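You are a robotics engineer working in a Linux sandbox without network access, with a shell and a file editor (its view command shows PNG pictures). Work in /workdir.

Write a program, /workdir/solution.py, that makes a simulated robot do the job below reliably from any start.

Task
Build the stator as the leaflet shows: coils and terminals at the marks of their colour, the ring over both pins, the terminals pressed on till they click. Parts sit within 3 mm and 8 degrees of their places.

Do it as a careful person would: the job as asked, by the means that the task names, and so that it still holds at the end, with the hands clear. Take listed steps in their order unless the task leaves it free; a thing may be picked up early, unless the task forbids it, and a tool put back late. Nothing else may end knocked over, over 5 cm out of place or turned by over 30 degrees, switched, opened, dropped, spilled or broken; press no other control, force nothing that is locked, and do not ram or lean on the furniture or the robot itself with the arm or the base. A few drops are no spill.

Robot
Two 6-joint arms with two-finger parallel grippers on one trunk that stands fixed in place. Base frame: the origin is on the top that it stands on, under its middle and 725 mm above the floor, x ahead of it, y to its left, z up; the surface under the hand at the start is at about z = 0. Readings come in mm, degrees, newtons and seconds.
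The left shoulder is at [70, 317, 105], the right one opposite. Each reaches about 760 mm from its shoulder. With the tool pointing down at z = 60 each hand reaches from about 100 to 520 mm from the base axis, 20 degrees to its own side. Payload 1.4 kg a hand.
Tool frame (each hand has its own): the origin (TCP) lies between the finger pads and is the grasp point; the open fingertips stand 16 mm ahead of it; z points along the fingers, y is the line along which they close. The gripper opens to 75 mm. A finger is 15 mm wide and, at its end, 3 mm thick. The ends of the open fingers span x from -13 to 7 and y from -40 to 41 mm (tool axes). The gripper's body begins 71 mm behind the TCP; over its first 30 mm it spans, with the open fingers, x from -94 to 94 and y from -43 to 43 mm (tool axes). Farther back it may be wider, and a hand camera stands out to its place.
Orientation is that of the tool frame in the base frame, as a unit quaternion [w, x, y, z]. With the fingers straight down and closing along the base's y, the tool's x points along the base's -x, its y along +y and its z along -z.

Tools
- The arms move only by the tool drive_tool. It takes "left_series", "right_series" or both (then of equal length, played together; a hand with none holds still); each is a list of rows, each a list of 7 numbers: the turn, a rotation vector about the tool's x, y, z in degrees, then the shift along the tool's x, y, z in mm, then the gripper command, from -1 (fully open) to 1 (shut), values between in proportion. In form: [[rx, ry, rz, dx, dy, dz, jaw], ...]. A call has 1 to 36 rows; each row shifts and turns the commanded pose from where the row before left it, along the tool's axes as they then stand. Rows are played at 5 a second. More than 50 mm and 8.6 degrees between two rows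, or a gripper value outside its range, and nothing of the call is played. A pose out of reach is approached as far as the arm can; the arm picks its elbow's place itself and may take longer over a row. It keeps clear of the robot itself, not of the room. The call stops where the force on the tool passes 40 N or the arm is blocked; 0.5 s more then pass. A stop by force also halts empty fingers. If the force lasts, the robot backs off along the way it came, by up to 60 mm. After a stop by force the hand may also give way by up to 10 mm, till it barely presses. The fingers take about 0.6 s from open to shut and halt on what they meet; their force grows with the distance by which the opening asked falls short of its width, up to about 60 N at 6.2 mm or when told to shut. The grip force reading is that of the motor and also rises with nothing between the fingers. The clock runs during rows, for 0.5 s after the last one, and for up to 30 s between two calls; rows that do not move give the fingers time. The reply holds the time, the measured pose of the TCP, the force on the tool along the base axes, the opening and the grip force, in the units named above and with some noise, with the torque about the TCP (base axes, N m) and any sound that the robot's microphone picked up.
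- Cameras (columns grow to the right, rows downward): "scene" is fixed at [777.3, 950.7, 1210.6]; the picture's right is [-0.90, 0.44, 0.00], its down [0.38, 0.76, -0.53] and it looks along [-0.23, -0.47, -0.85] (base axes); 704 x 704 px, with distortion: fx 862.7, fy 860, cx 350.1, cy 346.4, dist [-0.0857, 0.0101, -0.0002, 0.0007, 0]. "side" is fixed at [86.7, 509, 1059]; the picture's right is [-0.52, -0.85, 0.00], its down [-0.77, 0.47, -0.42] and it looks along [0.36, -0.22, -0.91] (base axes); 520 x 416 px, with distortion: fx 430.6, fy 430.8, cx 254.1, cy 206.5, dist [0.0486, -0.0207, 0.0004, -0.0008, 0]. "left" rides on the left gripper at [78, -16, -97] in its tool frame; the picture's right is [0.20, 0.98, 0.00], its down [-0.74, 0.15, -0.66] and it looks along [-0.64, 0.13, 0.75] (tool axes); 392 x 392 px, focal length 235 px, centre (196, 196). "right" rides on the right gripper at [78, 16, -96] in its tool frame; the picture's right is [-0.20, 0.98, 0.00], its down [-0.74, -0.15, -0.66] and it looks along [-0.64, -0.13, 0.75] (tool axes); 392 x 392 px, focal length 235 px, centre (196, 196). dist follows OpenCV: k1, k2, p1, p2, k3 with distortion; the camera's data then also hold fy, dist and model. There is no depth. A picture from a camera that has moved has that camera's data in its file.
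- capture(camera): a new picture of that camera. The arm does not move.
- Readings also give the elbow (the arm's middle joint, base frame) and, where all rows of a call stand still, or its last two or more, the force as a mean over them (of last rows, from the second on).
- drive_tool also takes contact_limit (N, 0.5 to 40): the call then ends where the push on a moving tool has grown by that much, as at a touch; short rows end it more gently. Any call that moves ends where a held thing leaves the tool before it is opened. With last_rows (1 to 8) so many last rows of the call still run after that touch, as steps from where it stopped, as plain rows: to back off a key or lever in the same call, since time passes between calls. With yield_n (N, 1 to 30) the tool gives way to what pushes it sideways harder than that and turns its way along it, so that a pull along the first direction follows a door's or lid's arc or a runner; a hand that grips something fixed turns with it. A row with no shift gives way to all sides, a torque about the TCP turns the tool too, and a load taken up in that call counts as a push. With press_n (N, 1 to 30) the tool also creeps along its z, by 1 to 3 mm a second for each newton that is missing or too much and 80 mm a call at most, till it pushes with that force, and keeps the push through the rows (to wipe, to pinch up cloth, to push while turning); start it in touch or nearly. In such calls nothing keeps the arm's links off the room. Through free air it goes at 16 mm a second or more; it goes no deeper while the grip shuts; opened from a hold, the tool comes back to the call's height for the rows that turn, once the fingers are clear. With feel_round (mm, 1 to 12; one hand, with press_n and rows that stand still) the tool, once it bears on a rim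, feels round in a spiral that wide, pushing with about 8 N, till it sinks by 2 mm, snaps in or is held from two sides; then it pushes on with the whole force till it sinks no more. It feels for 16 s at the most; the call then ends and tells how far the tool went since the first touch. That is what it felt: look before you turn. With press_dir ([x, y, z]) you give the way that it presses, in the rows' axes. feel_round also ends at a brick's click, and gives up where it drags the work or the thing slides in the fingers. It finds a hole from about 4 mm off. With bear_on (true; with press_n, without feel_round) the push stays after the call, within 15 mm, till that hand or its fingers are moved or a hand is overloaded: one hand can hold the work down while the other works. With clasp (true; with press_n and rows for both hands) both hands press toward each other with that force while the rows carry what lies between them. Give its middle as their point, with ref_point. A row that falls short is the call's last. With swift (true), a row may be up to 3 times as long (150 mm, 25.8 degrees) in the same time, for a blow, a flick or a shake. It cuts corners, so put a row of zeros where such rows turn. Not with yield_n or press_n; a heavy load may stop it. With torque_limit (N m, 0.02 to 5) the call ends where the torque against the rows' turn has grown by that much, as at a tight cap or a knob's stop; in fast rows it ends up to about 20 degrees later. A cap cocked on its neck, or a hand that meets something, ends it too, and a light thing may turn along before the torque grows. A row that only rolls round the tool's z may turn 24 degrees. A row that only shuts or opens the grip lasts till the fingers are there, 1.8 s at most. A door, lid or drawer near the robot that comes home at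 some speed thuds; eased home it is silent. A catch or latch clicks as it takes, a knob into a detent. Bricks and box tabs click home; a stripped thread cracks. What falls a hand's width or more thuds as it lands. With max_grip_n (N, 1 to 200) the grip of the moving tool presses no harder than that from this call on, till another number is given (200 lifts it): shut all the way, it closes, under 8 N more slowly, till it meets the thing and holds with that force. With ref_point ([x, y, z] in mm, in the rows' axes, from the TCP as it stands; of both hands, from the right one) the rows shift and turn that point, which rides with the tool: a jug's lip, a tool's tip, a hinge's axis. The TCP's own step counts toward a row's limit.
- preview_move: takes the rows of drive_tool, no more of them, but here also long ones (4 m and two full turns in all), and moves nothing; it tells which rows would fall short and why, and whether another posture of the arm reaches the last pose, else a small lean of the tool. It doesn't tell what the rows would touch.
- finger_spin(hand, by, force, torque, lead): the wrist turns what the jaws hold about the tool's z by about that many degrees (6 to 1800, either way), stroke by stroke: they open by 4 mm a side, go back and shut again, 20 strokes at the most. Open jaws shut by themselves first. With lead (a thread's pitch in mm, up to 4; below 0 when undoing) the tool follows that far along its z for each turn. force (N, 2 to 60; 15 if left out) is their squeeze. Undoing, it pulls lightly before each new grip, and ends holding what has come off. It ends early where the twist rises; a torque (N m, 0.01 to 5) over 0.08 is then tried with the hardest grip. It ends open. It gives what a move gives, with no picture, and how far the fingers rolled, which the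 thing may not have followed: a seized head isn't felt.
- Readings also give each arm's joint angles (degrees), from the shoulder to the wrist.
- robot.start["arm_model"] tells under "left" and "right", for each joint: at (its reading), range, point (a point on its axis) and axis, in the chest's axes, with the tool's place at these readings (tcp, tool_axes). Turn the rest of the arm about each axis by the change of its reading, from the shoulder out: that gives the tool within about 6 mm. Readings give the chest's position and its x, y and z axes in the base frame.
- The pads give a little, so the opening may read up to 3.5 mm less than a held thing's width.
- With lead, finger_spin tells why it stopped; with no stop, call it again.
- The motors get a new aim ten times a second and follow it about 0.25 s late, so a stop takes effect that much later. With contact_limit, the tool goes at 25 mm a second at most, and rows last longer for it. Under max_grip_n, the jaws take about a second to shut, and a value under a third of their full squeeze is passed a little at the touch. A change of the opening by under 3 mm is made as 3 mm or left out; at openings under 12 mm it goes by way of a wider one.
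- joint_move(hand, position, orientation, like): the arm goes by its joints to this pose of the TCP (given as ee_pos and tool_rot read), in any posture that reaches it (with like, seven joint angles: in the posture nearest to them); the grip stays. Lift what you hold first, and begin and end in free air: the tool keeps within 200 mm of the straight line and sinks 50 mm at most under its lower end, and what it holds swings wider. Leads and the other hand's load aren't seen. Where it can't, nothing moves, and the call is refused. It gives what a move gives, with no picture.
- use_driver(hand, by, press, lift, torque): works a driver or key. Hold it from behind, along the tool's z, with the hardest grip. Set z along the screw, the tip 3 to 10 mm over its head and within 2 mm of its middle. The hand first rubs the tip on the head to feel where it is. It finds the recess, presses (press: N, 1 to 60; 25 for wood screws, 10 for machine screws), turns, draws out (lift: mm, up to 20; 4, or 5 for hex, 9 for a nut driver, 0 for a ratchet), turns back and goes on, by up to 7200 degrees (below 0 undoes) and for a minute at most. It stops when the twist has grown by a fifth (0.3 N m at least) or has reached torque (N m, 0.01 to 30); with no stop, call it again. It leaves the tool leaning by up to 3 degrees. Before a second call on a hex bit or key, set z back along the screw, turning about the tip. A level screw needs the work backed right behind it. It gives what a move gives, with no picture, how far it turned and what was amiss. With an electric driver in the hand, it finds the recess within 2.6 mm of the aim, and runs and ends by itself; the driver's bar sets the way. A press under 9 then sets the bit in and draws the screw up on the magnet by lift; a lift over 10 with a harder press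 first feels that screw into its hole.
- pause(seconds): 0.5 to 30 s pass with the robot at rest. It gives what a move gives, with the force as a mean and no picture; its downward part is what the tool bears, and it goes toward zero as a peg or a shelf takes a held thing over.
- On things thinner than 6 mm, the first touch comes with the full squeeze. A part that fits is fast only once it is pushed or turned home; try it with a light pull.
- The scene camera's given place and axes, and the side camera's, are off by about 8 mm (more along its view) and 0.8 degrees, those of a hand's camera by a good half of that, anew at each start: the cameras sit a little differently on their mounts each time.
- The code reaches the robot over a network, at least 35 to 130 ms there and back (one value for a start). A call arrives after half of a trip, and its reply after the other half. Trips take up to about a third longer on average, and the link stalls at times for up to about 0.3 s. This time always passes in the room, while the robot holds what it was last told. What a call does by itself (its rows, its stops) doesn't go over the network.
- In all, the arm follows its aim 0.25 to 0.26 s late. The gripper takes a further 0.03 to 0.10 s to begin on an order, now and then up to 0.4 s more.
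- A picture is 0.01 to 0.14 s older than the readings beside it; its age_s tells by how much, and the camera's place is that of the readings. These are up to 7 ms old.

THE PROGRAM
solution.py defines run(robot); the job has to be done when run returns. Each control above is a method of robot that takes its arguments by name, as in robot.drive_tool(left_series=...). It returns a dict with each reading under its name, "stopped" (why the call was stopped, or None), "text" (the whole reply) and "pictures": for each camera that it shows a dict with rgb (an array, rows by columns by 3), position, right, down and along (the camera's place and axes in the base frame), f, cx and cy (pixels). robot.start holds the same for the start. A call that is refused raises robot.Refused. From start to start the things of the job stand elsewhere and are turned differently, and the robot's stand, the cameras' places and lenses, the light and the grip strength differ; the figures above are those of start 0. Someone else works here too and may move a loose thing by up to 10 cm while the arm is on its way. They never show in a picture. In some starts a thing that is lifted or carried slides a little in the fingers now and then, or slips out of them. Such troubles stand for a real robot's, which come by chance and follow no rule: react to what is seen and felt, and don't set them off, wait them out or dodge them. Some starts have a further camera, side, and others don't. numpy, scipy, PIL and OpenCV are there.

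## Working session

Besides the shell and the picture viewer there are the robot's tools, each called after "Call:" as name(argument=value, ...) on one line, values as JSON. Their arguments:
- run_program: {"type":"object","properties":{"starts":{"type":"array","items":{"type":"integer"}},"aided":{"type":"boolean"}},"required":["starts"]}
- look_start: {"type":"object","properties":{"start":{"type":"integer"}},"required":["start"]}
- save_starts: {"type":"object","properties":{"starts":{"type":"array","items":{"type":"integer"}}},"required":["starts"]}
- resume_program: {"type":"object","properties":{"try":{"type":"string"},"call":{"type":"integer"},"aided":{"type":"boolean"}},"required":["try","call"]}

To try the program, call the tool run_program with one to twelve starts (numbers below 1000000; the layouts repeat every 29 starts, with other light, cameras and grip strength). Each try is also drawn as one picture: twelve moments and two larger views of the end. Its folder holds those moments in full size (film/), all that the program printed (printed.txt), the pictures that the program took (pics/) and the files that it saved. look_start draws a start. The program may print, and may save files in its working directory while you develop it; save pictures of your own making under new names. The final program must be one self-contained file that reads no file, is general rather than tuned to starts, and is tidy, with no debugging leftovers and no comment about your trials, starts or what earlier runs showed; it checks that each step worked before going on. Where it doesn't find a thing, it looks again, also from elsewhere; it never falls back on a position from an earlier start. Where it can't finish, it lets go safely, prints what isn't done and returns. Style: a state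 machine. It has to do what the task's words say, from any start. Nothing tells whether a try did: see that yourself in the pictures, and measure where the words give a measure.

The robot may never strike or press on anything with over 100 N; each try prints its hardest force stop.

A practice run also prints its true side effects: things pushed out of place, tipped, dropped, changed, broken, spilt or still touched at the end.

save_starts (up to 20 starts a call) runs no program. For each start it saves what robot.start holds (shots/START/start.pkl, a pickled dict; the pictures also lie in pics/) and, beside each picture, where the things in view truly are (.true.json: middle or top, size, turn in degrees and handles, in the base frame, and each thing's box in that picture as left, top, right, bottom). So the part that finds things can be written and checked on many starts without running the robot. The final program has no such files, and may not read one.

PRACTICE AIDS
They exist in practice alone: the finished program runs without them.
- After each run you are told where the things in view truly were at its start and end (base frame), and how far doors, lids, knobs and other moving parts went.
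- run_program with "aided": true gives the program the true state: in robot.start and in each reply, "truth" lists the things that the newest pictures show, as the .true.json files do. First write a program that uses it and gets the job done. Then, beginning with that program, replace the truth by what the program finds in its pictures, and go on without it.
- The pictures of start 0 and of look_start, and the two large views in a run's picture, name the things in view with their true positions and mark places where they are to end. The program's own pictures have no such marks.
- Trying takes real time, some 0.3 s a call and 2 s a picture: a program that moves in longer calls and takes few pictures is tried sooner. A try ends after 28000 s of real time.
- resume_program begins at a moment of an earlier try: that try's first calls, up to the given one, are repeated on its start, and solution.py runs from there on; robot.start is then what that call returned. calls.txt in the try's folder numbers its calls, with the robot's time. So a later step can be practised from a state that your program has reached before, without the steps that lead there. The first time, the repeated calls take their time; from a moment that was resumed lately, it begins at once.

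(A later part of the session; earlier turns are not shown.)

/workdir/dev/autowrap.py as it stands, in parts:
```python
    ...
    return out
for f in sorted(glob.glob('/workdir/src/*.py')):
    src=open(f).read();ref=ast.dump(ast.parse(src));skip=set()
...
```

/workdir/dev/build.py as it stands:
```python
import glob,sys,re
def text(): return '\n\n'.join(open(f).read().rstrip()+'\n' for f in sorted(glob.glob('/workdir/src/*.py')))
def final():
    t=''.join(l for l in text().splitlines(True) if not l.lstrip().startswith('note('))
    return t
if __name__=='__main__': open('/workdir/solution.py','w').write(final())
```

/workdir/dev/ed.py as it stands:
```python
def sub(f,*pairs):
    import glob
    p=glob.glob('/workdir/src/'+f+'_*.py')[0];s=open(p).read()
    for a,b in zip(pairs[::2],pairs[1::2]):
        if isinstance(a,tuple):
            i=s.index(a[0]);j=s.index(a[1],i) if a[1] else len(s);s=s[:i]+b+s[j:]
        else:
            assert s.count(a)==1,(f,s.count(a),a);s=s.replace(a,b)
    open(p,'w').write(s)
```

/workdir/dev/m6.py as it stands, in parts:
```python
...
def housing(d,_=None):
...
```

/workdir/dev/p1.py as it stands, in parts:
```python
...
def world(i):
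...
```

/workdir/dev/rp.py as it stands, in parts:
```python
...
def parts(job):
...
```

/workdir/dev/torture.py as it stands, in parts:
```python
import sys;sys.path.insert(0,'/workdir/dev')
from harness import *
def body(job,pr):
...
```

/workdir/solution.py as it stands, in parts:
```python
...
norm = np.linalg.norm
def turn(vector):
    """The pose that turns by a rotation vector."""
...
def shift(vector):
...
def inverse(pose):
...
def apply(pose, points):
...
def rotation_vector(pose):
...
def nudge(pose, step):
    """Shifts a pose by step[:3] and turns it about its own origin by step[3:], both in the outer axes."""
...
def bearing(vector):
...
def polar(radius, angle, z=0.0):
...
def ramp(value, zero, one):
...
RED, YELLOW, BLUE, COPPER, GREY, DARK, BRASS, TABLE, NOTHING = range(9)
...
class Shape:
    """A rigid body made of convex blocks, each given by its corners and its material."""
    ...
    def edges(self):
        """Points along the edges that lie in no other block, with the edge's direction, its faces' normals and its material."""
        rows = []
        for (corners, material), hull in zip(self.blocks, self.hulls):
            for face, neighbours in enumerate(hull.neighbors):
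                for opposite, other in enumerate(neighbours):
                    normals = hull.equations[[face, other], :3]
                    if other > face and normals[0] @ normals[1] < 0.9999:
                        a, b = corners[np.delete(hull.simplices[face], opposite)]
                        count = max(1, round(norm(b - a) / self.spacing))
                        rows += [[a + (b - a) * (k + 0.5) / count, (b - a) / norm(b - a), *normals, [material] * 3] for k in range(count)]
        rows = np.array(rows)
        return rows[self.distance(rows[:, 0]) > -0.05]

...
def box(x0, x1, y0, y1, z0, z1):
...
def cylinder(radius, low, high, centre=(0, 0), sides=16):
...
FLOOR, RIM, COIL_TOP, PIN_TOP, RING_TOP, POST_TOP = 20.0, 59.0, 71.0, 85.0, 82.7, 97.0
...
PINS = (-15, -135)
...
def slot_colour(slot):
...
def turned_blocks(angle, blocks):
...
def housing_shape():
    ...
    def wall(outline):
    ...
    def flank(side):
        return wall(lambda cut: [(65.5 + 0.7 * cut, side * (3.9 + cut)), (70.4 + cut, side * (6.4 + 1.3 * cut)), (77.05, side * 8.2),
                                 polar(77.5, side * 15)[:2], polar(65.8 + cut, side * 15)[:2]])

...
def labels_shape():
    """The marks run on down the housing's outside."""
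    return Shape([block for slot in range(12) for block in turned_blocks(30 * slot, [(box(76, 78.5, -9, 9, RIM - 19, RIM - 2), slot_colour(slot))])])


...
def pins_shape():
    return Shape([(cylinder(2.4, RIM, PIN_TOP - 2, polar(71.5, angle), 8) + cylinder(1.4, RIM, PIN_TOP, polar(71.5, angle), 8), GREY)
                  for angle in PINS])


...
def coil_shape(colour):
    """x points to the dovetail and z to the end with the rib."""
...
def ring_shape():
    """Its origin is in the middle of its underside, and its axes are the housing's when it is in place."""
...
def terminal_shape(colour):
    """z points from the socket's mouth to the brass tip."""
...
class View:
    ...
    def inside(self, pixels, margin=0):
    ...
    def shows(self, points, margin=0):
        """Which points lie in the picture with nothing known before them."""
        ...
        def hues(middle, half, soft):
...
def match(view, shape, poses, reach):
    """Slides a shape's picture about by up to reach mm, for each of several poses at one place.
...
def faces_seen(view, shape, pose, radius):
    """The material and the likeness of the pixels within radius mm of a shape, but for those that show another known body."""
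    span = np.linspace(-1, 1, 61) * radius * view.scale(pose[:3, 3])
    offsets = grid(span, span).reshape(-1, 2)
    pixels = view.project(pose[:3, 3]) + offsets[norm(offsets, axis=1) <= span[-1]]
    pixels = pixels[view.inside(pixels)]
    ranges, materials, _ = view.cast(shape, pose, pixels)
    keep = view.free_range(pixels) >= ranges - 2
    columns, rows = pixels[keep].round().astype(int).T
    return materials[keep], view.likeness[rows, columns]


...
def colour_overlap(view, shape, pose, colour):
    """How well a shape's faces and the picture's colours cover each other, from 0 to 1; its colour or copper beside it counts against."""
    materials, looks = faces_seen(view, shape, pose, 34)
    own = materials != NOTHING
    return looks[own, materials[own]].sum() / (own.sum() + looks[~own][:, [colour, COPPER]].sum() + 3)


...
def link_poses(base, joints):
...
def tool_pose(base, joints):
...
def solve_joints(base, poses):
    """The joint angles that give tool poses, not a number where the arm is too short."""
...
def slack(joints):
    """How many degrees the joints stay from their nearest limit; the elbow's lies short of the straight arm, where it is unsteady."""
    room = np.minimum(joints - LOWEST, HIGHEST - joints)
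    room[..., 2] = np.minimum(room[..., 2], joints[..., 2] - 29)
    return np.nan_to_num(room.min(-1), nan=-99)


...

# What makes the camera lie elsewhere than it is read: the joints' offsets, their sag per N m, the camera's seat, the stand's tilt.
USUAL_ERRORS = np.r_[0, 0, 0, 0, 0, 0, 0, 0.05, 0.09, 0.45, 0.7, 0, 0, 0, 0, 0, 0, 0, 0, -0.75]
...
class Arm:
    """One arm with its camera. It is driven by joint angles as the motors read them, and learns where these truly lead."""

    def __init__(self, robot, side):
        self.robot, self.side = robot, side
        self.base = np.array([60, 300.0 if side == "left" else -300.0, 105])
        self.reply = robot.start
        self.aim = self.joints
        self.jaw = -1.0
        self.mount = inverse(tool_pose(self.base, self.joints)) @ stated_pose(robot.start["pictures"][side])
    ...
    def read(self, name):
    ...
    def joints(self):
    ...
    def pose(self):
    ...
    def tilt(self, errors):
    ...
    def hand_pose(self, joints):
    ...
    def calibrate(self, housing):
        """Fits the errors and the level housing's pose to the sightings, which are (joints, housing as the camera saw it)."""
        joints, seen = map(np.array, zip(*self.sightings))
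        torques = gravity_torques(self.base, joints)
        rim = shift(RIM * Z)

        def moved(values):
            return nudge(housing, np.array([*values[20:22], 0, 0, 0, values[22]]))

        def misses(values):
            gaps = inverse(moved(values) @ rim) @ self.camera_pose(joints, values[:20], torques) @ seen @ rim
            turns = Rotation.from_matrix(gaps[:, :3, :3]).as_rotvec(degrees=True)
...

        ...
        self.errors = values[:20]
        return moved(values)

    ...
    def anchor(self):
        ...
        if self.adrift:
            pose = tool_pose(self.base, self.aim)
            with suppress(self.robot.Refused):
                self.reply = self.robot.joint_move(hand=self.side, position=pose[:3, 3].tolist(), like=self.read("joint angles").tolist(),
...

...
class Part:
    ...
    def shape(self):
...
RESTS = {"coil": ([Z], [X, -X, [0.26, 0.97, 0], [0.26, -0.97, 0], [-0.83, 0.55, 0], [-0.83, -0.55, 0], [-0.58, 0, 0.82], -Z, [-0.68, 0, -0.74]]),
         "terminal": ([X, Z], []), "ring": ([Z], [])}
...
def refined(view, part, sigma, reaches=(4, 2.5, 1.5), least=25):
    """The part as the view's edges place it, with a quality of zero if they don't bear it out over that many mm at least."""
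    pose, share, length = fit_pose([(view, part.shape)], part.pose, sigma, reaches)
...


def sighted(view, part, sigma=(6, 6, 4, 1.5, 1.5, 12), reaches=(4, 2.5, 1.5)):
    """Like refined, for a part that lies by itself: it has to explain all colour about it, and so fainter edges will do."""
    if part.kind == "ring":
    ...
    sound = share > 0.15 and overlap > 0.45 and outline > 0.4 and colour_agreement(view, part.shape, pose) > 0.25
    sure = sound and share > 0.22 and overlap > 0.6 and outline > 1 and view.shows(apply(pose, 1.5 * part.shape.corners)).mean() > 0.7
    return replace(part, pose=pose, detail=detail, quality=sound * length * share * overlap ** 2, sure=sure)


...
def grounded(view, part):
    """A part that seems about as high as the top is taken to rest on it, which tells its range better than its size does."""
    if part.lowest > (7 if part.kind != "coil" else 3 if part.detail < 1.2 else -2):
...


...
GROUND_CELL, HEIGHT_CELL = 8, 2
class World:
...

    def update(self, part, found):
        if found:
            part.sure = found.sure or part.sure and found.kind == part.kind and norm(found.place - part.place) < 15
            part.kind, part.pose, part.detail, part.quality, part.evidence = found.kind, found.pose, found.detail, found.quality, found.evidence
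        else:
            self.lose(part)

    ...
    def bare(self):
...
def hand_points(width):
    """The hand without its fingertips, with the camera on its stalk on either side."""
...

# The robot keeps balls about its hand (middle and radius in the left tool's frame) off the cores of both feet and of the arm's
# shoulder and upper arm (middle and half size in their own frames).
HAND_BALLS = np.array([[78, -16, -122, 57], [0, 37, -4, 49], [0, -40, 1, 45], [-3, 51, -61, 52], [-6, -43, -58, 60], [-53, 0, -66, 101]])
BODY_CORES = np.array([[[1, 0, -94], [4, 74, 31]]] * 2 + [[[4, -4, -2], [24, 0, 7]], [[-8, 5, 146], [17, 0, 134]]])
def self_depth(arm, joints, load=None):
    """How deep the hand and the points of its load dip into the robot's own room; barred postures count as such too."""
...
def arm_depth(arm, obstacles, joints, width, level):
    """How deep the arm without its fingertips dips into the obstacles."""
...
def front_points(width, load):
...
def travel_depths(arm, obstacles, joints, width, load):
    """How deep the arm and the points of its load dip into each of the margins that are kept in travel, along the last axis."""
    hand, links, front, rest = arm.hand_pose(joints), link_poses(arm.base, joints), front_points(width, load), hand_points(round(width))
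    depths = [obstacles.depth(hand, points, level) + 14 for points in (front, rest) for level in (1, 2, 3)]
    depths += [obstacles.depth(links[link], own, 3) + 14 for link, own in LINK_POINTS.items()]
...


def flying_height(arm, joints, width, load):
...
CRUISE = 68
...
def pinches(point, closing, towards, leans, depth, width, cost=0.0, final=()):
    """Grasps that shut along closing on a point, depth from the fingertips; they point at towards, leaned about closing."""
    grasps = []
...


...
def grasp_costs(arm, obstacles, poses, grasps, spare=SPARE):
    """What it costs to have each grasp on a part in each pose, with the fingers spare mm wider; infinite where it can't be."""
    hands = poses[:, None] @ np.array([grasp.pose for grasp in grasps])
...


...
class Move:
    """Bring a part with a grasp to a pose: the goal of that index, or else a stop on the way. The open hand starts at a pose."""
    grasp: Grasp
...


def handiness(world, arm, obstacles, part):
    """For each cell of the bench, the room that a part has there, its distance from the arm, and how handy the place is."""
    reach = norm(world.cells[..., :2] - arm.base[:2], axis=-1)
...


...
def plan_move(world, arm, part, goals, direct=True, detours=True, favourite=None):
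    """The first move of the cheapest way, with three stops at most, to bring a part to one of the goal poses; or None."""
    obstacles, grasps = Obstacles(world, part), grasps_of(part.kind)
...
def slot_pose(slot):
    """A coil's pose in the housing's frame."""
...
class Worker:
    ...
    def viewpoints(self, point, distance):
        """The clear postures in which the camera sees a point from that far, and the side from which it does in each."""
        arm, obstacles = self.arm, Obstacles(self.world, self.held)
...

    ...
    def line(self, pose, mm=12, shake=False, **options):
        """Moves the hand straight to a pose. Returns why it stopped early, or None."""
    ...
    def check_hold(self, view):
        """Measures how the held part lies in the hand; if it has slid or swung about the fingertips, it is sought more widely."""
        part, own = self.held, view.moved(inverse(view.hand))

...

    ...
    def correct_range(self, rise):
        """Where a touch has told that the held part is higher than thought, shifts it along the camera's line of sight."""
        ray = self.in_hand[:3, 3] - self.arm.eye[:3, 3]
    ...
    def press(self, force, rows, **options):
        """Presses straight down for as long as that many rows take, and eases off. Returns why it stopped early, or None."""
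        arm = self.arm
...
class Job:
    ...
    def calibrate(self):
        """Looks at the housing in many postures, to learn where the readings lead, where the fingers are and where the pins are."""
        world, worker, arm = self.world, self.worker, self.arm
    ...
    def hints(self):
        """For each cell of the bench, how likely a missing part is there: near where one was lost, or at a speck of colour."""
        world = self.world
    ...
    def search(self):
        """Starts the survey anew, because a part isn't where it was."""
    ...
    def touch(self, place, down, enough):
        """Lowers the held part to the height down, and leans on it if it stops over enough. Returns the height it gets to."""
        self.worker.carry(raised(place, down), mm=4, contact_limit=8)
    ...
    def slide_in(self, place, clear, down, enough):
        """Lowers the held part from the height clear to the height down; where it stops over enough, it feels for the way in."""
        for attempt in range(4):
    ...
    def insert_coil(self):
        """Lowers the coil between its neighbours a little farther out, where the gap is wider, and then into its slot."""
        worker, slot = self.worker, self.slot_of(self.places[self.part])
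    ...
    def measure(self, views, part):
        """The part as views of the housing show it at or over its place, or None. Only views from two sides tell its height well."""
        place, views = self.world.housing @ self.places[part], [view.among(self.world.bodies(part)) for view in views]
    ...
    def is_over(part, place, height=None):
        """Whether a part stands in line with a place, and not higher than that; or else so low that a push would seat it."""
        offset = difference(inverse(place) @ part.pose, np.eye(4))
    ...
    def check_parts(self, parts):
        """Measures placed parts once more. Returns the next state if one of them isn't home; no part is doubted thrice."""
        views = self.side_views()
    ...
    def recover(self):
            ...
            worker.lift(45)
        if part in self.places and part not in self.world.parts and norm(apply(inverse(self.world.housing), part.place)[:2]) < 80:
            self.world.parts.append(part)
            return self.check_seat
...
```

```bash
cd /workdir; cat > /tmp/e3.py <<'EOF'
import sys;sys.path.insert(0,'/workdir/dev')
from ed import sub
sub('b',"Points along the edges that lie in no other block, with the edge's direction, its faces' normals and its material.","Points along the outer edges, each with the edge's direction, its faces' normals and its material.")
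sub('c',('    return Shape([block for slot in range(12) for block in turned_blocks(30 * slot, [(box(76','\n\n\n'),
'''    label = box(76, 78.5, -9, 9, RIM - 19, RIM - 2)
    return Shape([(apply(turn(30 * slot * Z), label), slot_colour(slot)) for slot in range(12)])''',
('    return Shape([(cylinder(2.4, RIM','\n\n\n'),
'''    return Shape([(cylinder(2.4, RIM, PIN_TOP - 2, centre, 8) + cylinder(1.4, RIM, PIN_TOP, centre, 8), GREY)
                  for centre in (polar(71.5, angle) for angle in PINS)])''')
sub('d',"The material and the likeness of the pixels within radius mm of a shape, but for those that show another known body.","Material and likeness of the pixels within radius mm of a shape, but for those that show another known body.",
"How well a shape's faces and the picture's colours cover each other, from 0 to 1; its colour or copper beside it counts against.","How well a shape's faces match the picture's colours, from 0 to 1; its colours beside it count against.")
sub('e',"How many degrees the joints stay from their nearest limit; the elbow's lies short of the straight arm, where it is unsteady.","How many degrees the joints stay from their nearest limit; the elbow's lies short of the straight arm.")
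sub('f',"# What makes the camera lie elsewhere than it is read: the joints' offsets, their sag per N m, the camera's seat, the stand's tilt.","# What makes the camera lie elsewhere than it is read: six joint offsets, six joint sags per N m, the camera's seat\n# as a shift and a turn, and the stand's tilt.",
"One arm with its camera. It is driven by joint angles as the motors read them, and learns where these truly lead.","One arm with its camera. It is driven by joint angles as the motors read them, and learns where these lead.",
"Fits the errors and the level housing's pose to the sightings, which are (joints, housing as the camera saw it).","Fits the errors and the level housing's pose to the sightings: joints, and housing in the camera's frame.")
sub('g',"The part as the view's edges place it, with a quality of zero if they don't bear it out over that many mm at least.","The part as the view's edges place it; its quality is zero unless they bear it out over least mm.",
"Like refined, for a part that lies by itself: it has to explain all colour about it, and so fainter edges will do.","Like refined, for a part that lies by itself: it has to explain all colour about it, so fainter edges do.",
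"    sure = sound and share > 0.22 and overlap > 0.6 and outline > 1 and view.shows(apply(pose, 1.5 * part.shape.corners)).mean() > 0.7\n",
"    sure = (sound and share > 0.22 and overlap > 0.6 and outline > 1\n            and view.shows(apply(pose, 1.5 * part.shape.corners)).mean() > 0.7)\n",
"A part that seems about as high as the top is taken to rest on it, which tells its range better than its size does.","A part that seems about as low as the top is taken to rest on it, which tells its range better than its size.")
sub('h',"            part.kind, part.pose, part.detail, part.quality, part.evidence = found.kind, found.pose, found.detail, found.quality, found.evidence\n",
"            part.kind, part.pose = found.kind, found.pose\n            part.detail, part.quality, part.evidence = found.detail, found.quality, found.evidence\n")
sub('i',("# The robot keeps balls","HAND_BALLS ="),"# The robot keeps balls about its hand (middle and radius in the left tool's frame) off the cores of both feet and of\n# the arm's shoulder and upper arm (middle and half size in their own frames).\n",
"How deep the arm and the points of its load dip into each of the margins that are kept in travel, along the last axis.","How deep the arm and its load dip into each of the margins that are kept in travel, along the last axis.",
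"    hand, links, front, rest = arm.hand_pose(joints), link_poses(arm.base, joints), front_points(width, load), hand_points(round(width))\n",
"    hand, links = arm.hand_pose(joints), link_poses(arm.base, joints)\n    front, rest = front_points(width, load), hand_points(round(width))\n",
"Grasps that shut along closing on a point, depth from the fingertips; they point at towards, leaned about closing.","Grasps that shut along closing on a point, depth from the tips; they point at towards, leaned about closing.",
"What it costs to have each grasp on a part in each pose, with the fingers spare mm wider; infinite where it can't be.","The cost of each grasp on a part in each pose, with the fingers spare mm wider; infinite where it can't be.",
"Bring a part with a grasp to a pose: the goal of that index, or else a stop on the way. The open hand starts at a pose.",'Bring a part with a grasp to a pose, which is the goal of that index or else a stop on the way.\n\n    Hand and opening say how the fingers come down on the part.\n    ',
"For each cell of the bench, the room that a part has there, its distance from the arm, and how handy the place is.","For each cell of the bench: the room that a part has there, its distance from the arm, and how handy it is.",
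"The first move of the cheapest way, with three stops at most, to bring a part to one of the goal poses; or None.","The first move of the cheapest way, with three stops at most, to bring a part to one of the goals; or None.")
sub('j',"The clear postures in which the camera sees a point from that far, and the side from which it does in each.","The clear postures in which the camera sees a point from that far, and for each the side that it is on.",
"Measures how the held part lies in the hand; if it has slid or swung about the fingertips, it is sought more widely.","Measures how the held part lies in the hand; it may have slid, or swung about the fingertips.",
"Where a touch has told that the held part is higher than thought, shifts it along the camera's line of sight.","Shifts the held part along the camera's line of sight, when a touch tells that it is higher than thought.",
"Presses straight down for as long as that many rows take, and eases off. Returns why it stopped early, or None.","Presses straight down for that many rows, and eases off. Returns why it stopped early, or None.")
sub('k',"Looks at the housing in many postures, to learn where the readings lead, where the fingers are and where the pins are.","Looks at the housing in many postures, to learn where the readings lead, and where fingers and pins are.",
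"For each cell of the bench, how likely a missing part is there: near where one was lost, or at a speck of colour.","For each cell of the bench, how likely a missing part is: near where one was lost, or at a coloured speck.",
"Lowers the held part to the height down, and leans on it if it stops over enough. Returns the height it gets to.","Lowers the held part to the height down, leaning on it if it stops over enough. Returns its height.",
"Lowers the held part from the height clear to the height down; where it stops over enough, it feels for the way in.","Lowers the held part from the height clear to down; if it stops over enough, it feels for the way in.",
"Lowers the coil between its neighbours a little farther out, where the gap is wider, and then into its slot.","Lowers the coil between its neighbours a little farther out, where the gap is wider, then into its slot.",
"The part as views of the housing show it at or over its place, or None. Only views from two sides tell its height well.","The part as views show it at or over its place, or None. It takes two sides to tell its height well.",
"Whether a part stands in line with a place, and not higher than that; or else so low that a push would seat it.","Whether a part stands in line with a place, and below that height or else one that a push makes up for.",
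"Measures placed parts once more. Returns the next state if one of them isn't home; no part is doubted thrice.","Measures placed parts once more. Returns the next state if one isn't home; no part is doubted thrice.",
"        if part in self.places and part not in self.world.parts and norm(apply(inverse(self.world.housing), part.place)[:2]) < 80:\n",
"        lost = part in self.places and part not in self.world.parts\n        if lost and norm(apply(inverse(self.world.housing), part.place)[:2]) < 80:\n")
EOF
python3 /tmp/e3.py; python3 dev/autowrap.py; python3 dev/build.py && python3 dev/lint.py; wc solution.py; awk 'length>120' solution.py; diff <(cat /tmp/src_pre/*.py) <(cat src/*.py) | grep '^>' | cut -c3- | grep -v '"""' | head -170
```

```text
no docstring: ['__init__', '__init__', '__init__', '__init__', 'update', '__init__', '__init__']
  2393  14722 122143 solution.py
        self.radii = np.array([norm(corners - middle, axis=1).max()
                               for (corners, _), middle in zip(self.blocks, self.middles)])
                        rows += [[a + (b - a) * (k + 0.5) / count, (b - a) / norm(b - a), *normals, [material] * 3]
                                 for k in range(count)]
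        return wall(lambda cut: [(65.5 + 0.7 * cut, side * (3.9 + cut)), (70.4 + cut, side * (6.4 + 1.3 * cut)),
                                 (77.05, side * 8.2),
    label = box(76, 78.5, -9, 9, RIM - 19, RIM - 2)
    return Shape([(apply(turn(30 * slot * Z), label), slot_colour(slot)) for slot in range(12)])
    return Shape([(cylinder(2.4, RIM, PIN_TOP - 2, centre, 8) + cylinder(1.4, RIM, PIN_TOP, centre, 8), GREY)
                  for centre in (polar(71.5, angle) for angle in PINS)])
    winding = [[x, y * (half - cut), z * height] for x, half in ((-12.5, 8), (2.1, 12))
               for cut, height in ((0, 17), (5, 22.5))
    return Shape([(box(-14.5, -12.5, -9.65, 9.65, -25.5, 25.5), colour),
                  (box(2.1, 4.1, -14.4, 14.4, -25.5, 25.5), colour),
    outside = [polar(7, angle)[:2] + [71.5, 0]
               for angle in range(-90, 91, 30)] + [(58, y) for y in np.linspace(9.4, -9.4, 5)]
    levels = [(16, 6.5, -5.35, 0, 2.94), (-10, 6.6, -28.4, 0.74, 7.47), (-25, 6.8, -40.5, 1.77, 13.4),
              (-45, 6.3, -65, 3.2, 22.4)]
        green = ramp(np.log(cv2.GaussianBlur(rgb, (0, 0), 0.8) + 10) @ np.float32([-0.5, 1, -0.5]), 0.05,
                     0.1) * hues(130, 50, 20)
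        return np.stack([hues(-2, 11, 6) * ramp(colour, 0.22, 0.38),
                         np.maximum(hues(50, 9, 6) * ramp(colour, 0.26, 0.42), glare),
    keep = ((facing[0] != facing[1])
            | (facing[0] & ((first * second).sum(1) < 0.8))) & ~np.isin(own[:, 0], (COPPER, BRASS))
        scores = sum(cv2.matchTemplate(look, np.float32(materials == material), cv2.TM_CCORR)
                     for material, look in looks.items())
MASSES = ((1, 1.5, [0, 0, 132]), (2, 1.0, [122, 0, 30]), (3, 0.45, [0, 0, -37]), (4, 0.4, [0, 0, 0]),
          (5, 0.7, [-5, 0, -70]))
# What makes the camera lie elsewhere than it is read: six joint offsets, six joint sags per N m, the camera's seat
# as a shift and a turn, and the stand's tilt.
        return self.tilt(errors) @ tool_pose(self.base, joints + errors[:6]
                                             + errors[6:12] * torques) @ nudge(self.mount, errors[12:18])
        true = solve_joints(self.base, inverse(self.tilt(self.errors)) @ poses @ self.eye
                            @ inverse(nudge(self.mount, self.errors[12:18])))
            return np.r_[gaps[:, :3, 3].ravel() / 0.5, turns.ravel() / 0.25,
                         (values[:20] - USUAL_ERRORS) / ERROR_SPREAD]
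        values = least_squares(misses, np.r_[self.errors, 0, 0, 0], loss="soft_l1", f_scale=2, x_scale="jac",
                               max_nfev=30).x
        rows = [[*rotation_vector(move).tolist(), *move[:3, 3].tolist(), self.jaw]
                for move in inverse(poses[:-1]) @ poses[1:]]
        short = np.ptp(aims, axis=0).max() > 3 and re.search(r"fall short: row (\d+)",
                                                             self.robot.preview_move(**series)["text"])
                self.reply = self.robot.joint_move(hand=self.side, position=pose[:3, 3].tolist(),
                                                   like=self.read("joint angles").tolist(),
                                                   orientation=np.roll(Rotation.from_matrix(pose[:3, :3]).as_quat(),
                                                                       1).tolist())
    tints = np.dstack([red - np.maximum(green, blue), np.minimum(red, green) - blue,
                       1.3 * (blue - np.maximum(red, green))])
        seen = [around(marks, 74.4, yaw + 30 * slot) * (gaps[slot] + gaps[slot - 1])[..., None] / 2
                for slot in range(12)]
                scores += ((np.clip(inside[..., 0] - outside[..., 0], -0.1, 0.3) - 0.08) * inside[..., 1]
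                           * outside[..., 1]).sum(1)
        return ring_shape() if self.kind == "ring" else {"coil": coil_shape,
                                                         "terminal": terminal_shape}[self.kind](self.colour)
RESTS = {"coil": ([Z], [X, -X, [0.26, 0.97, 0], [0.26, -0.97, 0], [-0.83, 0.55, 0], [-0.83, -0.55, 0], [-0.58, 0, 0.82],
                        -Z, [-0.68, 0, -0.74]]),
    sure = (sound and share > 0.22 and overlap > 0.6 and outline > 1
            and view.shows(apply(pose, 1.5 * part.shape.corners)).mean() > 0.7)
    body, brass = (np.uint8((casts[0][1] == kind) | (casts[1][1] == kind)).reshape(len(span), -1)
                   for kind in (part.colour, BRASS))
        misfits.append(sum(np.log(colours[patches == patch].var(0).sum() + 0.002) * (patches == patch).sum()
                           for patch in set(patches)))
    circles = apply(part.pose, [[polar(radius, angle, -14 if facing > 0 else 7.5) for angle in range(0, 360, 20)]
                                for radius in (1, 5.5)])
    supports = [0] if behind < 5 else [support for support in (10, FLOOR, RIM, COIL_TOP, RING_TOP)
                                       if abs(support - behind) < 30]
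            other = next((item
                          for item in matches if norm(rotation_vector(item[1] @ inverse(matches[0][1]))) > 100), None)
            found += [(item[0] * (1 - 0.05 * rarity), Part(kind, colour, item[1]))
                      for item in (matches[0], other) if item]
    coils, terminals = ([part for score, part in found if part.kind == kind and score > 60]
                        for kind in ("coil", "terminal"))
            pose = shift((a + b) / 2) @ turn((bearing(b - a) - bearing(discs[1] - discs[0]))
                                             * Z) @ shift(-(discs[0] + discs[1]) / 2)
            score, pose = match(view, ring_shape(),
                                [nudge(pose, np.array([0, 0, 0, 0, 0, yaw])) for yaw in (-4, 0, 4)], 10)[0]
    fits = [refined(view, Part("ring", RED, pose), (8, 8, 6, 6, 6, 6), (8, 6, 4, 2.5, 1.5))
            for _, pose in match(view, ring_shape(), poses, 35)[:3]]
        return [body for body in fixed if body[1] is not None] + [(part.shape, part.pose)
                                                                  for part in self.parts if part not in but]
            part.kind, part.pose = found.kind, found.pose
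            part.detail, part.quality, part.evidence = found.detail, found.quality, found.evidence
        self.parts = [other for other in self.parts if other is not part
                      and (other.sure or not part.sure or other.colour != part.colour)]
        looks = sample(np.dstack([view.likeness[..., TABLE], view.likeness[..., BLUE], view.uncovered()]),
                       view.project(self.cells))
    columns, rows = (((places[..., k] - MAP_LOW[k]) // GROUND_CELL).astype(int).clip(0, size - 1)
                     for k, size in enumerate(values.shape[::-1]))
        blocks = [apply(pose, corners) for shape, pose in world.bodies(*but) if pose is not world.leaflet
                  for corners, _ in shape.blocks]
        blocks += [apply(world.housing, box(-100, 100, -100, 100, 0, 10)),
                   apply(world.housing, box(-82, 82, -82, 82, 0, FLOOR))]
                layer = cv2.fillConvexPoly(np.zeros_like(window), outline - [16 * max(x, 0), 16 * max(y, 0)],
                                           corners[:, 2].max(), shift=4)
    return np.vstack([*fins, *heels, skin(box(-96, 14, -46, 46, -101, -64), 14),
                      tube([-44, 0, -100], [-44, 0, -190], 34),
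# The robot keeps balls about its hand (middle and radius in the left tool's frame) off the cores of both feet and of
# the arm's shoulder and upper arm (middle and half size in their own frames).
HAND_BALLS = np.array([[78, -16, -122, 57], [0, 37, -4, 49], [0, -40, 1, 45], [-3, 51, -61, 52], [-6, -43, -58, 60],
                       [-53, 0, -66, 101]])
    hand, links = arm.hand_pose(joints), link_poses(arm.base, joints)
    front, rest = front_points(width, load), hand_points(round(width))
    end_depths, end_heights = travel_depths(arm, obstacles, ends, width,
                                            load).clip(0), flying_height(arm, ends, width, load)
                and (travel_depths(arm, obstacles, line, width, load)
                     < np.maximum(end_depths[0] * (a == 0), end_depths[1] * (b == 1)) + leeway).all())
    stops += [np.array([end[0], *fold, 0, roll]) for end in (start, goal) for fold in FOLDS
              for roll in (end[5], (start[5] + goal[5]) / 2)]
            costs[some] += np.where((tips[0] > 1) | (rest[0] > 0), np.inf,
                                    2 * (tips[1] > 1) + 0.5 * (tips[2] > 1) + 3 * (rest[1] > 0))

    Hand and opening say how the fingers come down on the part.
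    room = GROUND_CELL * cv2.distanceTransform(world.bare() & ~standing, cv2.DIST_L2,
                                               5) - (80 if part.kind == "ring" else 26)
    misgivings = [sum((failed is grasp) + (failed.width == grasp.width) for failed in part.failed_grasps)
                  for grasp in grasps]
        ups = {"coil": [Z, *([] if part.pose[2, 2] > 0.9 else [part.pose[2, :3], *RESTS["coil"][1][:4]])],
               "terminal": [[0.16, 0, 1], X], "ring": [Z]}[part.kind]
    ups = [up for group in RESTS[part.kind]
           for up in group] + [part.pose[2, :3] * [1, 1, 0]] * (part.kind == "terminal")
    stops = [resting(part.shape, up, spot, range(0, 360, 20)) for spot in free_spots(world, arm, obstacles, part)
             for up in ups if norm(up) > 0.5]
                  for lean in (*range(-20, 30, 10), *range(30, 67, 4)) for roll in range(-90, 91, 30)
                  for yaw in (-10, 0, 10)])
    keep = (slack(joints).min(0) > 1.5) & (self_depth(arm, joints).max(0)
                                           < -4) & (tips < apply(part.pose, part.shape.middles)[:, 2].min() + 11)
        keep[keep] = (arm_depth(arm, obstacles, joints[0, keep], 0, 1)
                      < 0) & (arm_depth(arm, others, joints[1:, keep], 0, 1).max(0) < 0)
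        poses = np.array([shift(foot) @ turn(lean * axis) @ shift(-foot) @ pose
                          for lean in sorted(range(-15, 16), key=abs)])
        keep = (slack(joints) > 3) & (towards[:, 2] > 0.3
                                      * distance) & (flying_height(arm, joints, arm.span, self.load) > CRUISE)
                    cost = norm(joints - self.arm.aim) / 80 + (8 if side is Z
                                                               else 25) * (1 - towards @ side) + 4 * abs(np.log(factor))
            found = other if moved and other.quality > max(1.3 * found.quality + 10,
                                                           0.55 * self.hold_quality) else found
            if self.line(shift(stroke / count + (hand - arm.pose)[2, 3] * Z) @ arm.hand_pose(arm.aim), 5,
                         contact_limit=20):
STEPS = [("coil", colour, 4)
         for colour in COLOURS] + [("ring", RED, 1)] + [("terminal", colour, 1) for colour in (YELLOW, RED, BLUE)]
        self.cameras = {name: (views[name], pose if norm(pose[:3, 3] - world.housing[:3, 3]) < 60 else None)
                        for name, (_, pose) in found.items()}
        for distance, width in zip((240, 240, 200, 200, 170, 170, 170, 200, 170),
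                                   itertools.cycle((20, 55, 32, 10, 70))):
        return needed - sum((part.kind, part.colour) == (kind, colour) and (part.placed if placed else part.known)
                            for part in self.world.parts)
        return hints * ramp(norm(world.cells - self.arm.base, axis=-1), 950,
                            600) * ramp(norm(world.cells - world.housing[:3, 3], axis=-1), 800, 500)
            return np.array([slot_pose(slot)
                             for slot in range(12) if slot_colour(slot) == colour and slot not in taken])
                costs = [(move.cost if move else 20) + 10 * part.failures + 50 * (not part.sure)
                         for move, part in zip(moves, parts)]
        if any(part.placed and abs(wrap(30 * (self.slot_of(other) - slot))) == 30
               for part, other in self.places.items()):
        fits = [refined(view, replace(part, pose=raised(place, lift)), sigma, (3, 2, 1.5), 15) for view in views
                for lift in lifts]
            best.pose = fit_pose([(view, part.shape) for view in views], best.pose, (2, 2, 8, 2, 2, 2),
                                 (4, 3, 2, 1.5))[0]
        if part.clicked or found and self.is_over(found, place,
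                                                  3 + self.pushes) and (part.kind != "terminal" or self.pushes > 1):
        lost = part in self.places and part not in self.world.parts
        if lost and norm(apply(inverse(self.world.housing), part.place)[:2]) < 80:
```

```bash
cd /workdir; cat > /tmp/e4.py <<'EOF'
import glob,re
def R(f,a,b,new):
    """replace the whole lines from the one holding a to the one holding b"""
    p=glob.glob('/workdir/src/'+f+'_*.py')[0];s=open(p).read()
    assert s.count(a)==1,(f,s.count(a),a)
    i=s.rfind('\n',0,s.index(a))+1;j=s.index('\n',s.index(b,s.index(a)))
    ind=re.match(' *',s[i:]).group()
    assert s[i:j].count('\n')<5,(a,b)
    s=s[:i]+'\n'.join(ind+l for l in new.split('\n'))+s[j:];open(p,'w').write(s)
R('c','return wall(lambda cut: [(65.5','polar(65.8','''return wall(lambda cut: [(65.5 + 0.7 * cut, side * (3.9 + cut)), (70.4 + cut, side * (6.4 + 1.3 * cut)),
                         (77.05, side * 8.2), polar(77.5, side * 15)[:2], polar(65.8 + cut, side * 15)[:2]])''')
R('c','winding = [[x','for y in','''winding = [[x, y * (half - cut), z * height] for x, half in ((-12.5, 8), (2.1, 12))
           for cut, height in ((0, 17), (5, 22.5)) for y in (-1, 1) for z in (-1, 1)]''')
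R('c','outside = [polar(7','np.linspace','''outside = [polar(7, angle)[:2] + [71.5, 0] for angle in range(-90, 91, 30)]
outside += [(58, y) for y in np.linspace(9.4, -9.4, 5)]''')
R('d','green = ramp(np.log','hues(130','''greenness = np.log(cv2.GaussianBlur(rgb, (0, 0), 0.8) + 10) @ np.float32([-0.5, 1, -0.5])
green = ramp(greenness, 0.05, 0.1) * hues(130, 50, 20)''')
R('d','keep = ((facing[0]','COPPER','''creased = facing[0] & ((first * second).sum(1) < 0.8)
keep = ((facing[0] != facing[1]) | creased) & ~np.isin(own[:, 0], (COPPER, BRASS))''')
R('f','return self.tilt(errors) @','nudge(','''true = joints + errors[:6] + errors[6:12] * torques
return self.tilt(errors) @ tool_pose(self.base, true) @ nudge(self.mount, errors[12:18])''')
R('f','true = solve_joints(','inverse(nudge','''cameras = inverse(self.tilt(self.errors)) @ poses @ self.eye
true = solve_joints(self.base, cameras @ inverse(nudge(self.mount, self.errors[12:18])))''')
R('f','values = least_squares','max_nfev','''guess = np.r_[self.errors, 0, 0, 0]
values = least_squares(misses, guess, loss="soft_l1", f_scale=2, x_scale="jac", max_nfev=30).x''')
R('f','short = np.ptp','preview_move','''preview = self.robot.preview_move(**series)["text"] if np.ptp(aims, axis=0).max() > 3 else ""
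short = re.search(r"fall short: row (\\d+)", preview)''')
R('f','with suppress(self.robot.Refused)','1).tolist())','''orientation = np.roll(Rotation.from_matrix(pose[:3, :3]).as_quat(), 1)
with suppress(self.robot.Refused):
    self.reply = self.robot.joint_move(hand=self.side, position=pose[:3, 3].tolist(),
                                       orientation=orientation.tolist(),
                                       like=self.read("joint angles").tolist())''')
R('g','scores += ((np.clip(inside','* outside[..., 1]','''contrast = np.clip(inside[..., 0] - outside[..., 0], -0.1, 0.3) - 0.08
scores += (contrast * inside[..., 1] * outside[..., 1]).sum(1)''')
R('g','return ring_shape() if','terminal_shape','''if self.kind == "ring":
    return ring_shape()
return coil_shape(self.colour) if self.kind == "coil" else terminal_shape(self.colour)''')
R('g','RESTS = {','"ring"','''RESTS = {"coil": ([Z], [X, -X, [0.26, 0.97, 0], [0.26, -0.97, 0], [-0.83, 0.55, 0], [-0.83, -0.55, 0],
                        [-0.58, 0, 0.82], -Z, [-0.68, 0, -0.74]]),
         "terminal": ([X, Z], []), "ring": ([Z], [])}''')
R('g','supports = [0] if','abs(support','''levels = (10, FLOOR, RIM, COIL_TOP, RING_TOP)
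supports = [0] if behind < 5 else [level for level in levels if abs(level - behind) < 30]''')
R('g','other = next((item','None)','''back = inverse(matches[0][1])
other = next((item for item in matches if norm(rotation_vector(item[1] @ back)) > 100), None)''')
R('g','pose = shift((a + b) / 2)','10)[0]','''heading = bearing(b - a) - bearing(discs[1] - discs[0])
pose = shift((a + b) / 2) @ turn(heading * Z) @ shift(-(discs[0] + discs[1]) / 2)
poses = [nudge(pose, np.array([0, 0, 0, 0, 0, yaw])) for yaw in (-4, 0, 4)]
score, pose = match(view, ring_shape(), poses, 10)[0]''')
R('h','return [body for body in fixed','not in but','''parts = [(part.shape, part.pose) for part in self.parts if part not in but]
return [body for body in fixed if body[1] is not None] + parts''')
R('i','end_depths, end_heights = ','flying_height','''end_depths = travel_depths(arm, obstacles, ends, width, load).clip(0)
end_heights = flying_height(arm, ends, width, load)''')
R('i','room = GROUND_CELL','else 26','''needed = 80 if part.kind == "ring" else 26
room = GROUND_CELL * cv2.distanceTransform(world.bare() & ~standing, cv2.DIST_L2, 5) - needed''')
R('i','ups = [up for group','"terminal")','''ups = [up for group in RESTS[part.kind] for up in group]
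ups += [part.pose[2, :3] * [1, 1, 0]] if part.kind == "terminal" else []''')
R('i','keep = (slack(joints).min(0)','+ 11)','''low = tips < apply(part.pose, part.shape.middles)[:, 2].min() + 11
keep = low & (slack(joints).min(0) > 1.5) & (self_depth(arm, joints).max(0) < -4)''')
R('i','keep[keep] = (arm_depth','.max(0) < 0)','''keep[keep] = ((arm_depth(arm, obstacles, joints[0, keep], 0, 1) < 0)
              & (arm_depth(arm, others, joints[1:, keep], 0, 1).max(0) < 0))''')
R('j','keep = (slack(joints) > 3)','CRUISE','''high = flying_height(arm, joints, arm.span, self.load) > CRUISE
keep = high & (slack(joints) > 3) & (towards[:, 2] > 0.3 * distance)''')
R('j','cost = norm(joints - self.arm.aim)','np.log(factor)','''askew = (8 if side is Z else 25) * (1 - towards @ side)
cost = norm(joints - self.arm.aim) / 80 + askew + 4 * abs(np.log(factor))''')
R('j','found = other if moved','else found','''if moved and other.quality > max(1.3 * found.quality + 10, 0.55 * self.hold_quality):
    found = other''')
R('j','if self.line(shift(stroke / count','contact_limit=20','''step = stroke / count + (hand - arm.pose)[2, 3] * Z
if self.line(shift(step) @ arm.hand_pose(arm.aim), 5, contact_limit=20):''')
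R('k','STEPS = [','(YELLOW','''# The leaflet's order: kind, colour and number of the parts.
STEPS = [("coil", RED, 4), ("coil", YELLOW, 4), ("coil", BLUE, 4), ("ring", RED, 1),
         ("terminal", YELLOW, 1), ("terminal", RED, 1), ("terminal", BLUE, 1)]''')
R('k','for distance, width in zip((240','itertools.cycle','''distances, widths = (240, 240, 200, 200, 170, 170, 170, 200, 170), (20, 55, 32, 10, 70)
for distance, width in zip(distances, itertools.cycle(widths)):''')
R('k','return hints * ramp(','800, 500','''reachable = ramp(norm(world.cells - self.arm.base, axis=-1), 950, 600)
return hints * reachable * ramp(norm(world.cells - world.housing[:3, 3], axis=-1), 800, 500)''')
R('k','return np.array([slot_pose(slot)','not in taken','''slots = [slot for slot in range(12) if slot_colour(slot) == colour and slot not in taken]
return np.array([slot_pose(slot) for slot in slots])''')
R('k','if part.clicked or found and self.is_over(found, place,','self.pushes > 1','''seated = found and self.is_over(found, place, 3 + self.pushes)
if part.clicked or seated and (part.kind != "terminal" or self.pushes > 1):''')
R('h','    def update(self, part, found)','def update','''def update(self, part, found):
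    """Takes over a new sighting of a part, or forgets the part if there is none."""''')
EOF
python3 /tmp/e4.py; python3 dev/autowrap.py; python3 dev/build.py && python3 dev/lint.py; wc solution.py; awk 'length>120' solution.py; grep -n -A4 "def update\|def anchor" solution.py; grep -n "note\|print\|open(" solution.py; cat dev/q43.py; python3 dev/q43.py
```

```text
no docstring: ['__init__', '__init__', '__init__', '__init__', '__init__', '__init__']
  2394  14829 121876 solution.py
777:    def anchor(self):
778-        """Rows go on from the robot's own aim. Where that isn't known exactly, a move to the spot sets it anew."""
779-        if self.adrift:
780-            pose = tool_pose(self.base, self.aim)
781-            orientation = np.roll(Rotation.from_matrix(pose[:3, :3]).as_quat(), 1)
--
1146:    def update(self, part, found):
1147-        """Takes over a new sighting of a part, or forgets the part if there is none."""
1148-        if found:
1149-            part.sure = found.sure or part.sure and found.kind == part.kind and norm(found.place - part.place) < 15
1150-            part.kind, part.pose = found.kind, found.pose
1933:                print(f"Trouble in {self.state.__name__}: {trouble}")
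2352:            print("The stator is built.")
2379:        print("Not done:", "; ".join(undone) or "the last look doesn't show all parts to be home")
from why import *
import time
for s in (43,46,55):
    job=snap('031_start%d'%s,'end');part=job.part
    t=time.time();m=plan_move(job.world,job.arm,part,job.release_poses(part))
    print(s,part,part.place.round(),part.pose[2,:3].round(2),m and (grasps_of('coil').index(m.grasp),m.goal,round(m.cost,1),m.pose[2,:3].round(2),m.pose[:3,3].round()),round(time.time()-t,1))
43 blue coil [299.  93.  18.] [-1.   -0.    0.01] (127, None, np.float64(15.0), array([0., 0., 1.]), array([292., 396.,  26.])) 1.0
46 red coil [ 294. -442.   22.] [0.35 0.88 0.33] (147, None, np.float64(27.5), array([ 0.26,  0.97, -0.  ]), array([ 100., -620.,   13.])) 0.8
55 yellow coil [200.  51.  32.] [-0.41 -0.21 -0.89] (101, None, np.float64(24.4), array([ 0.26, -0.97, -0.  ]), array([260., 316.,  13.])) 0.7
```

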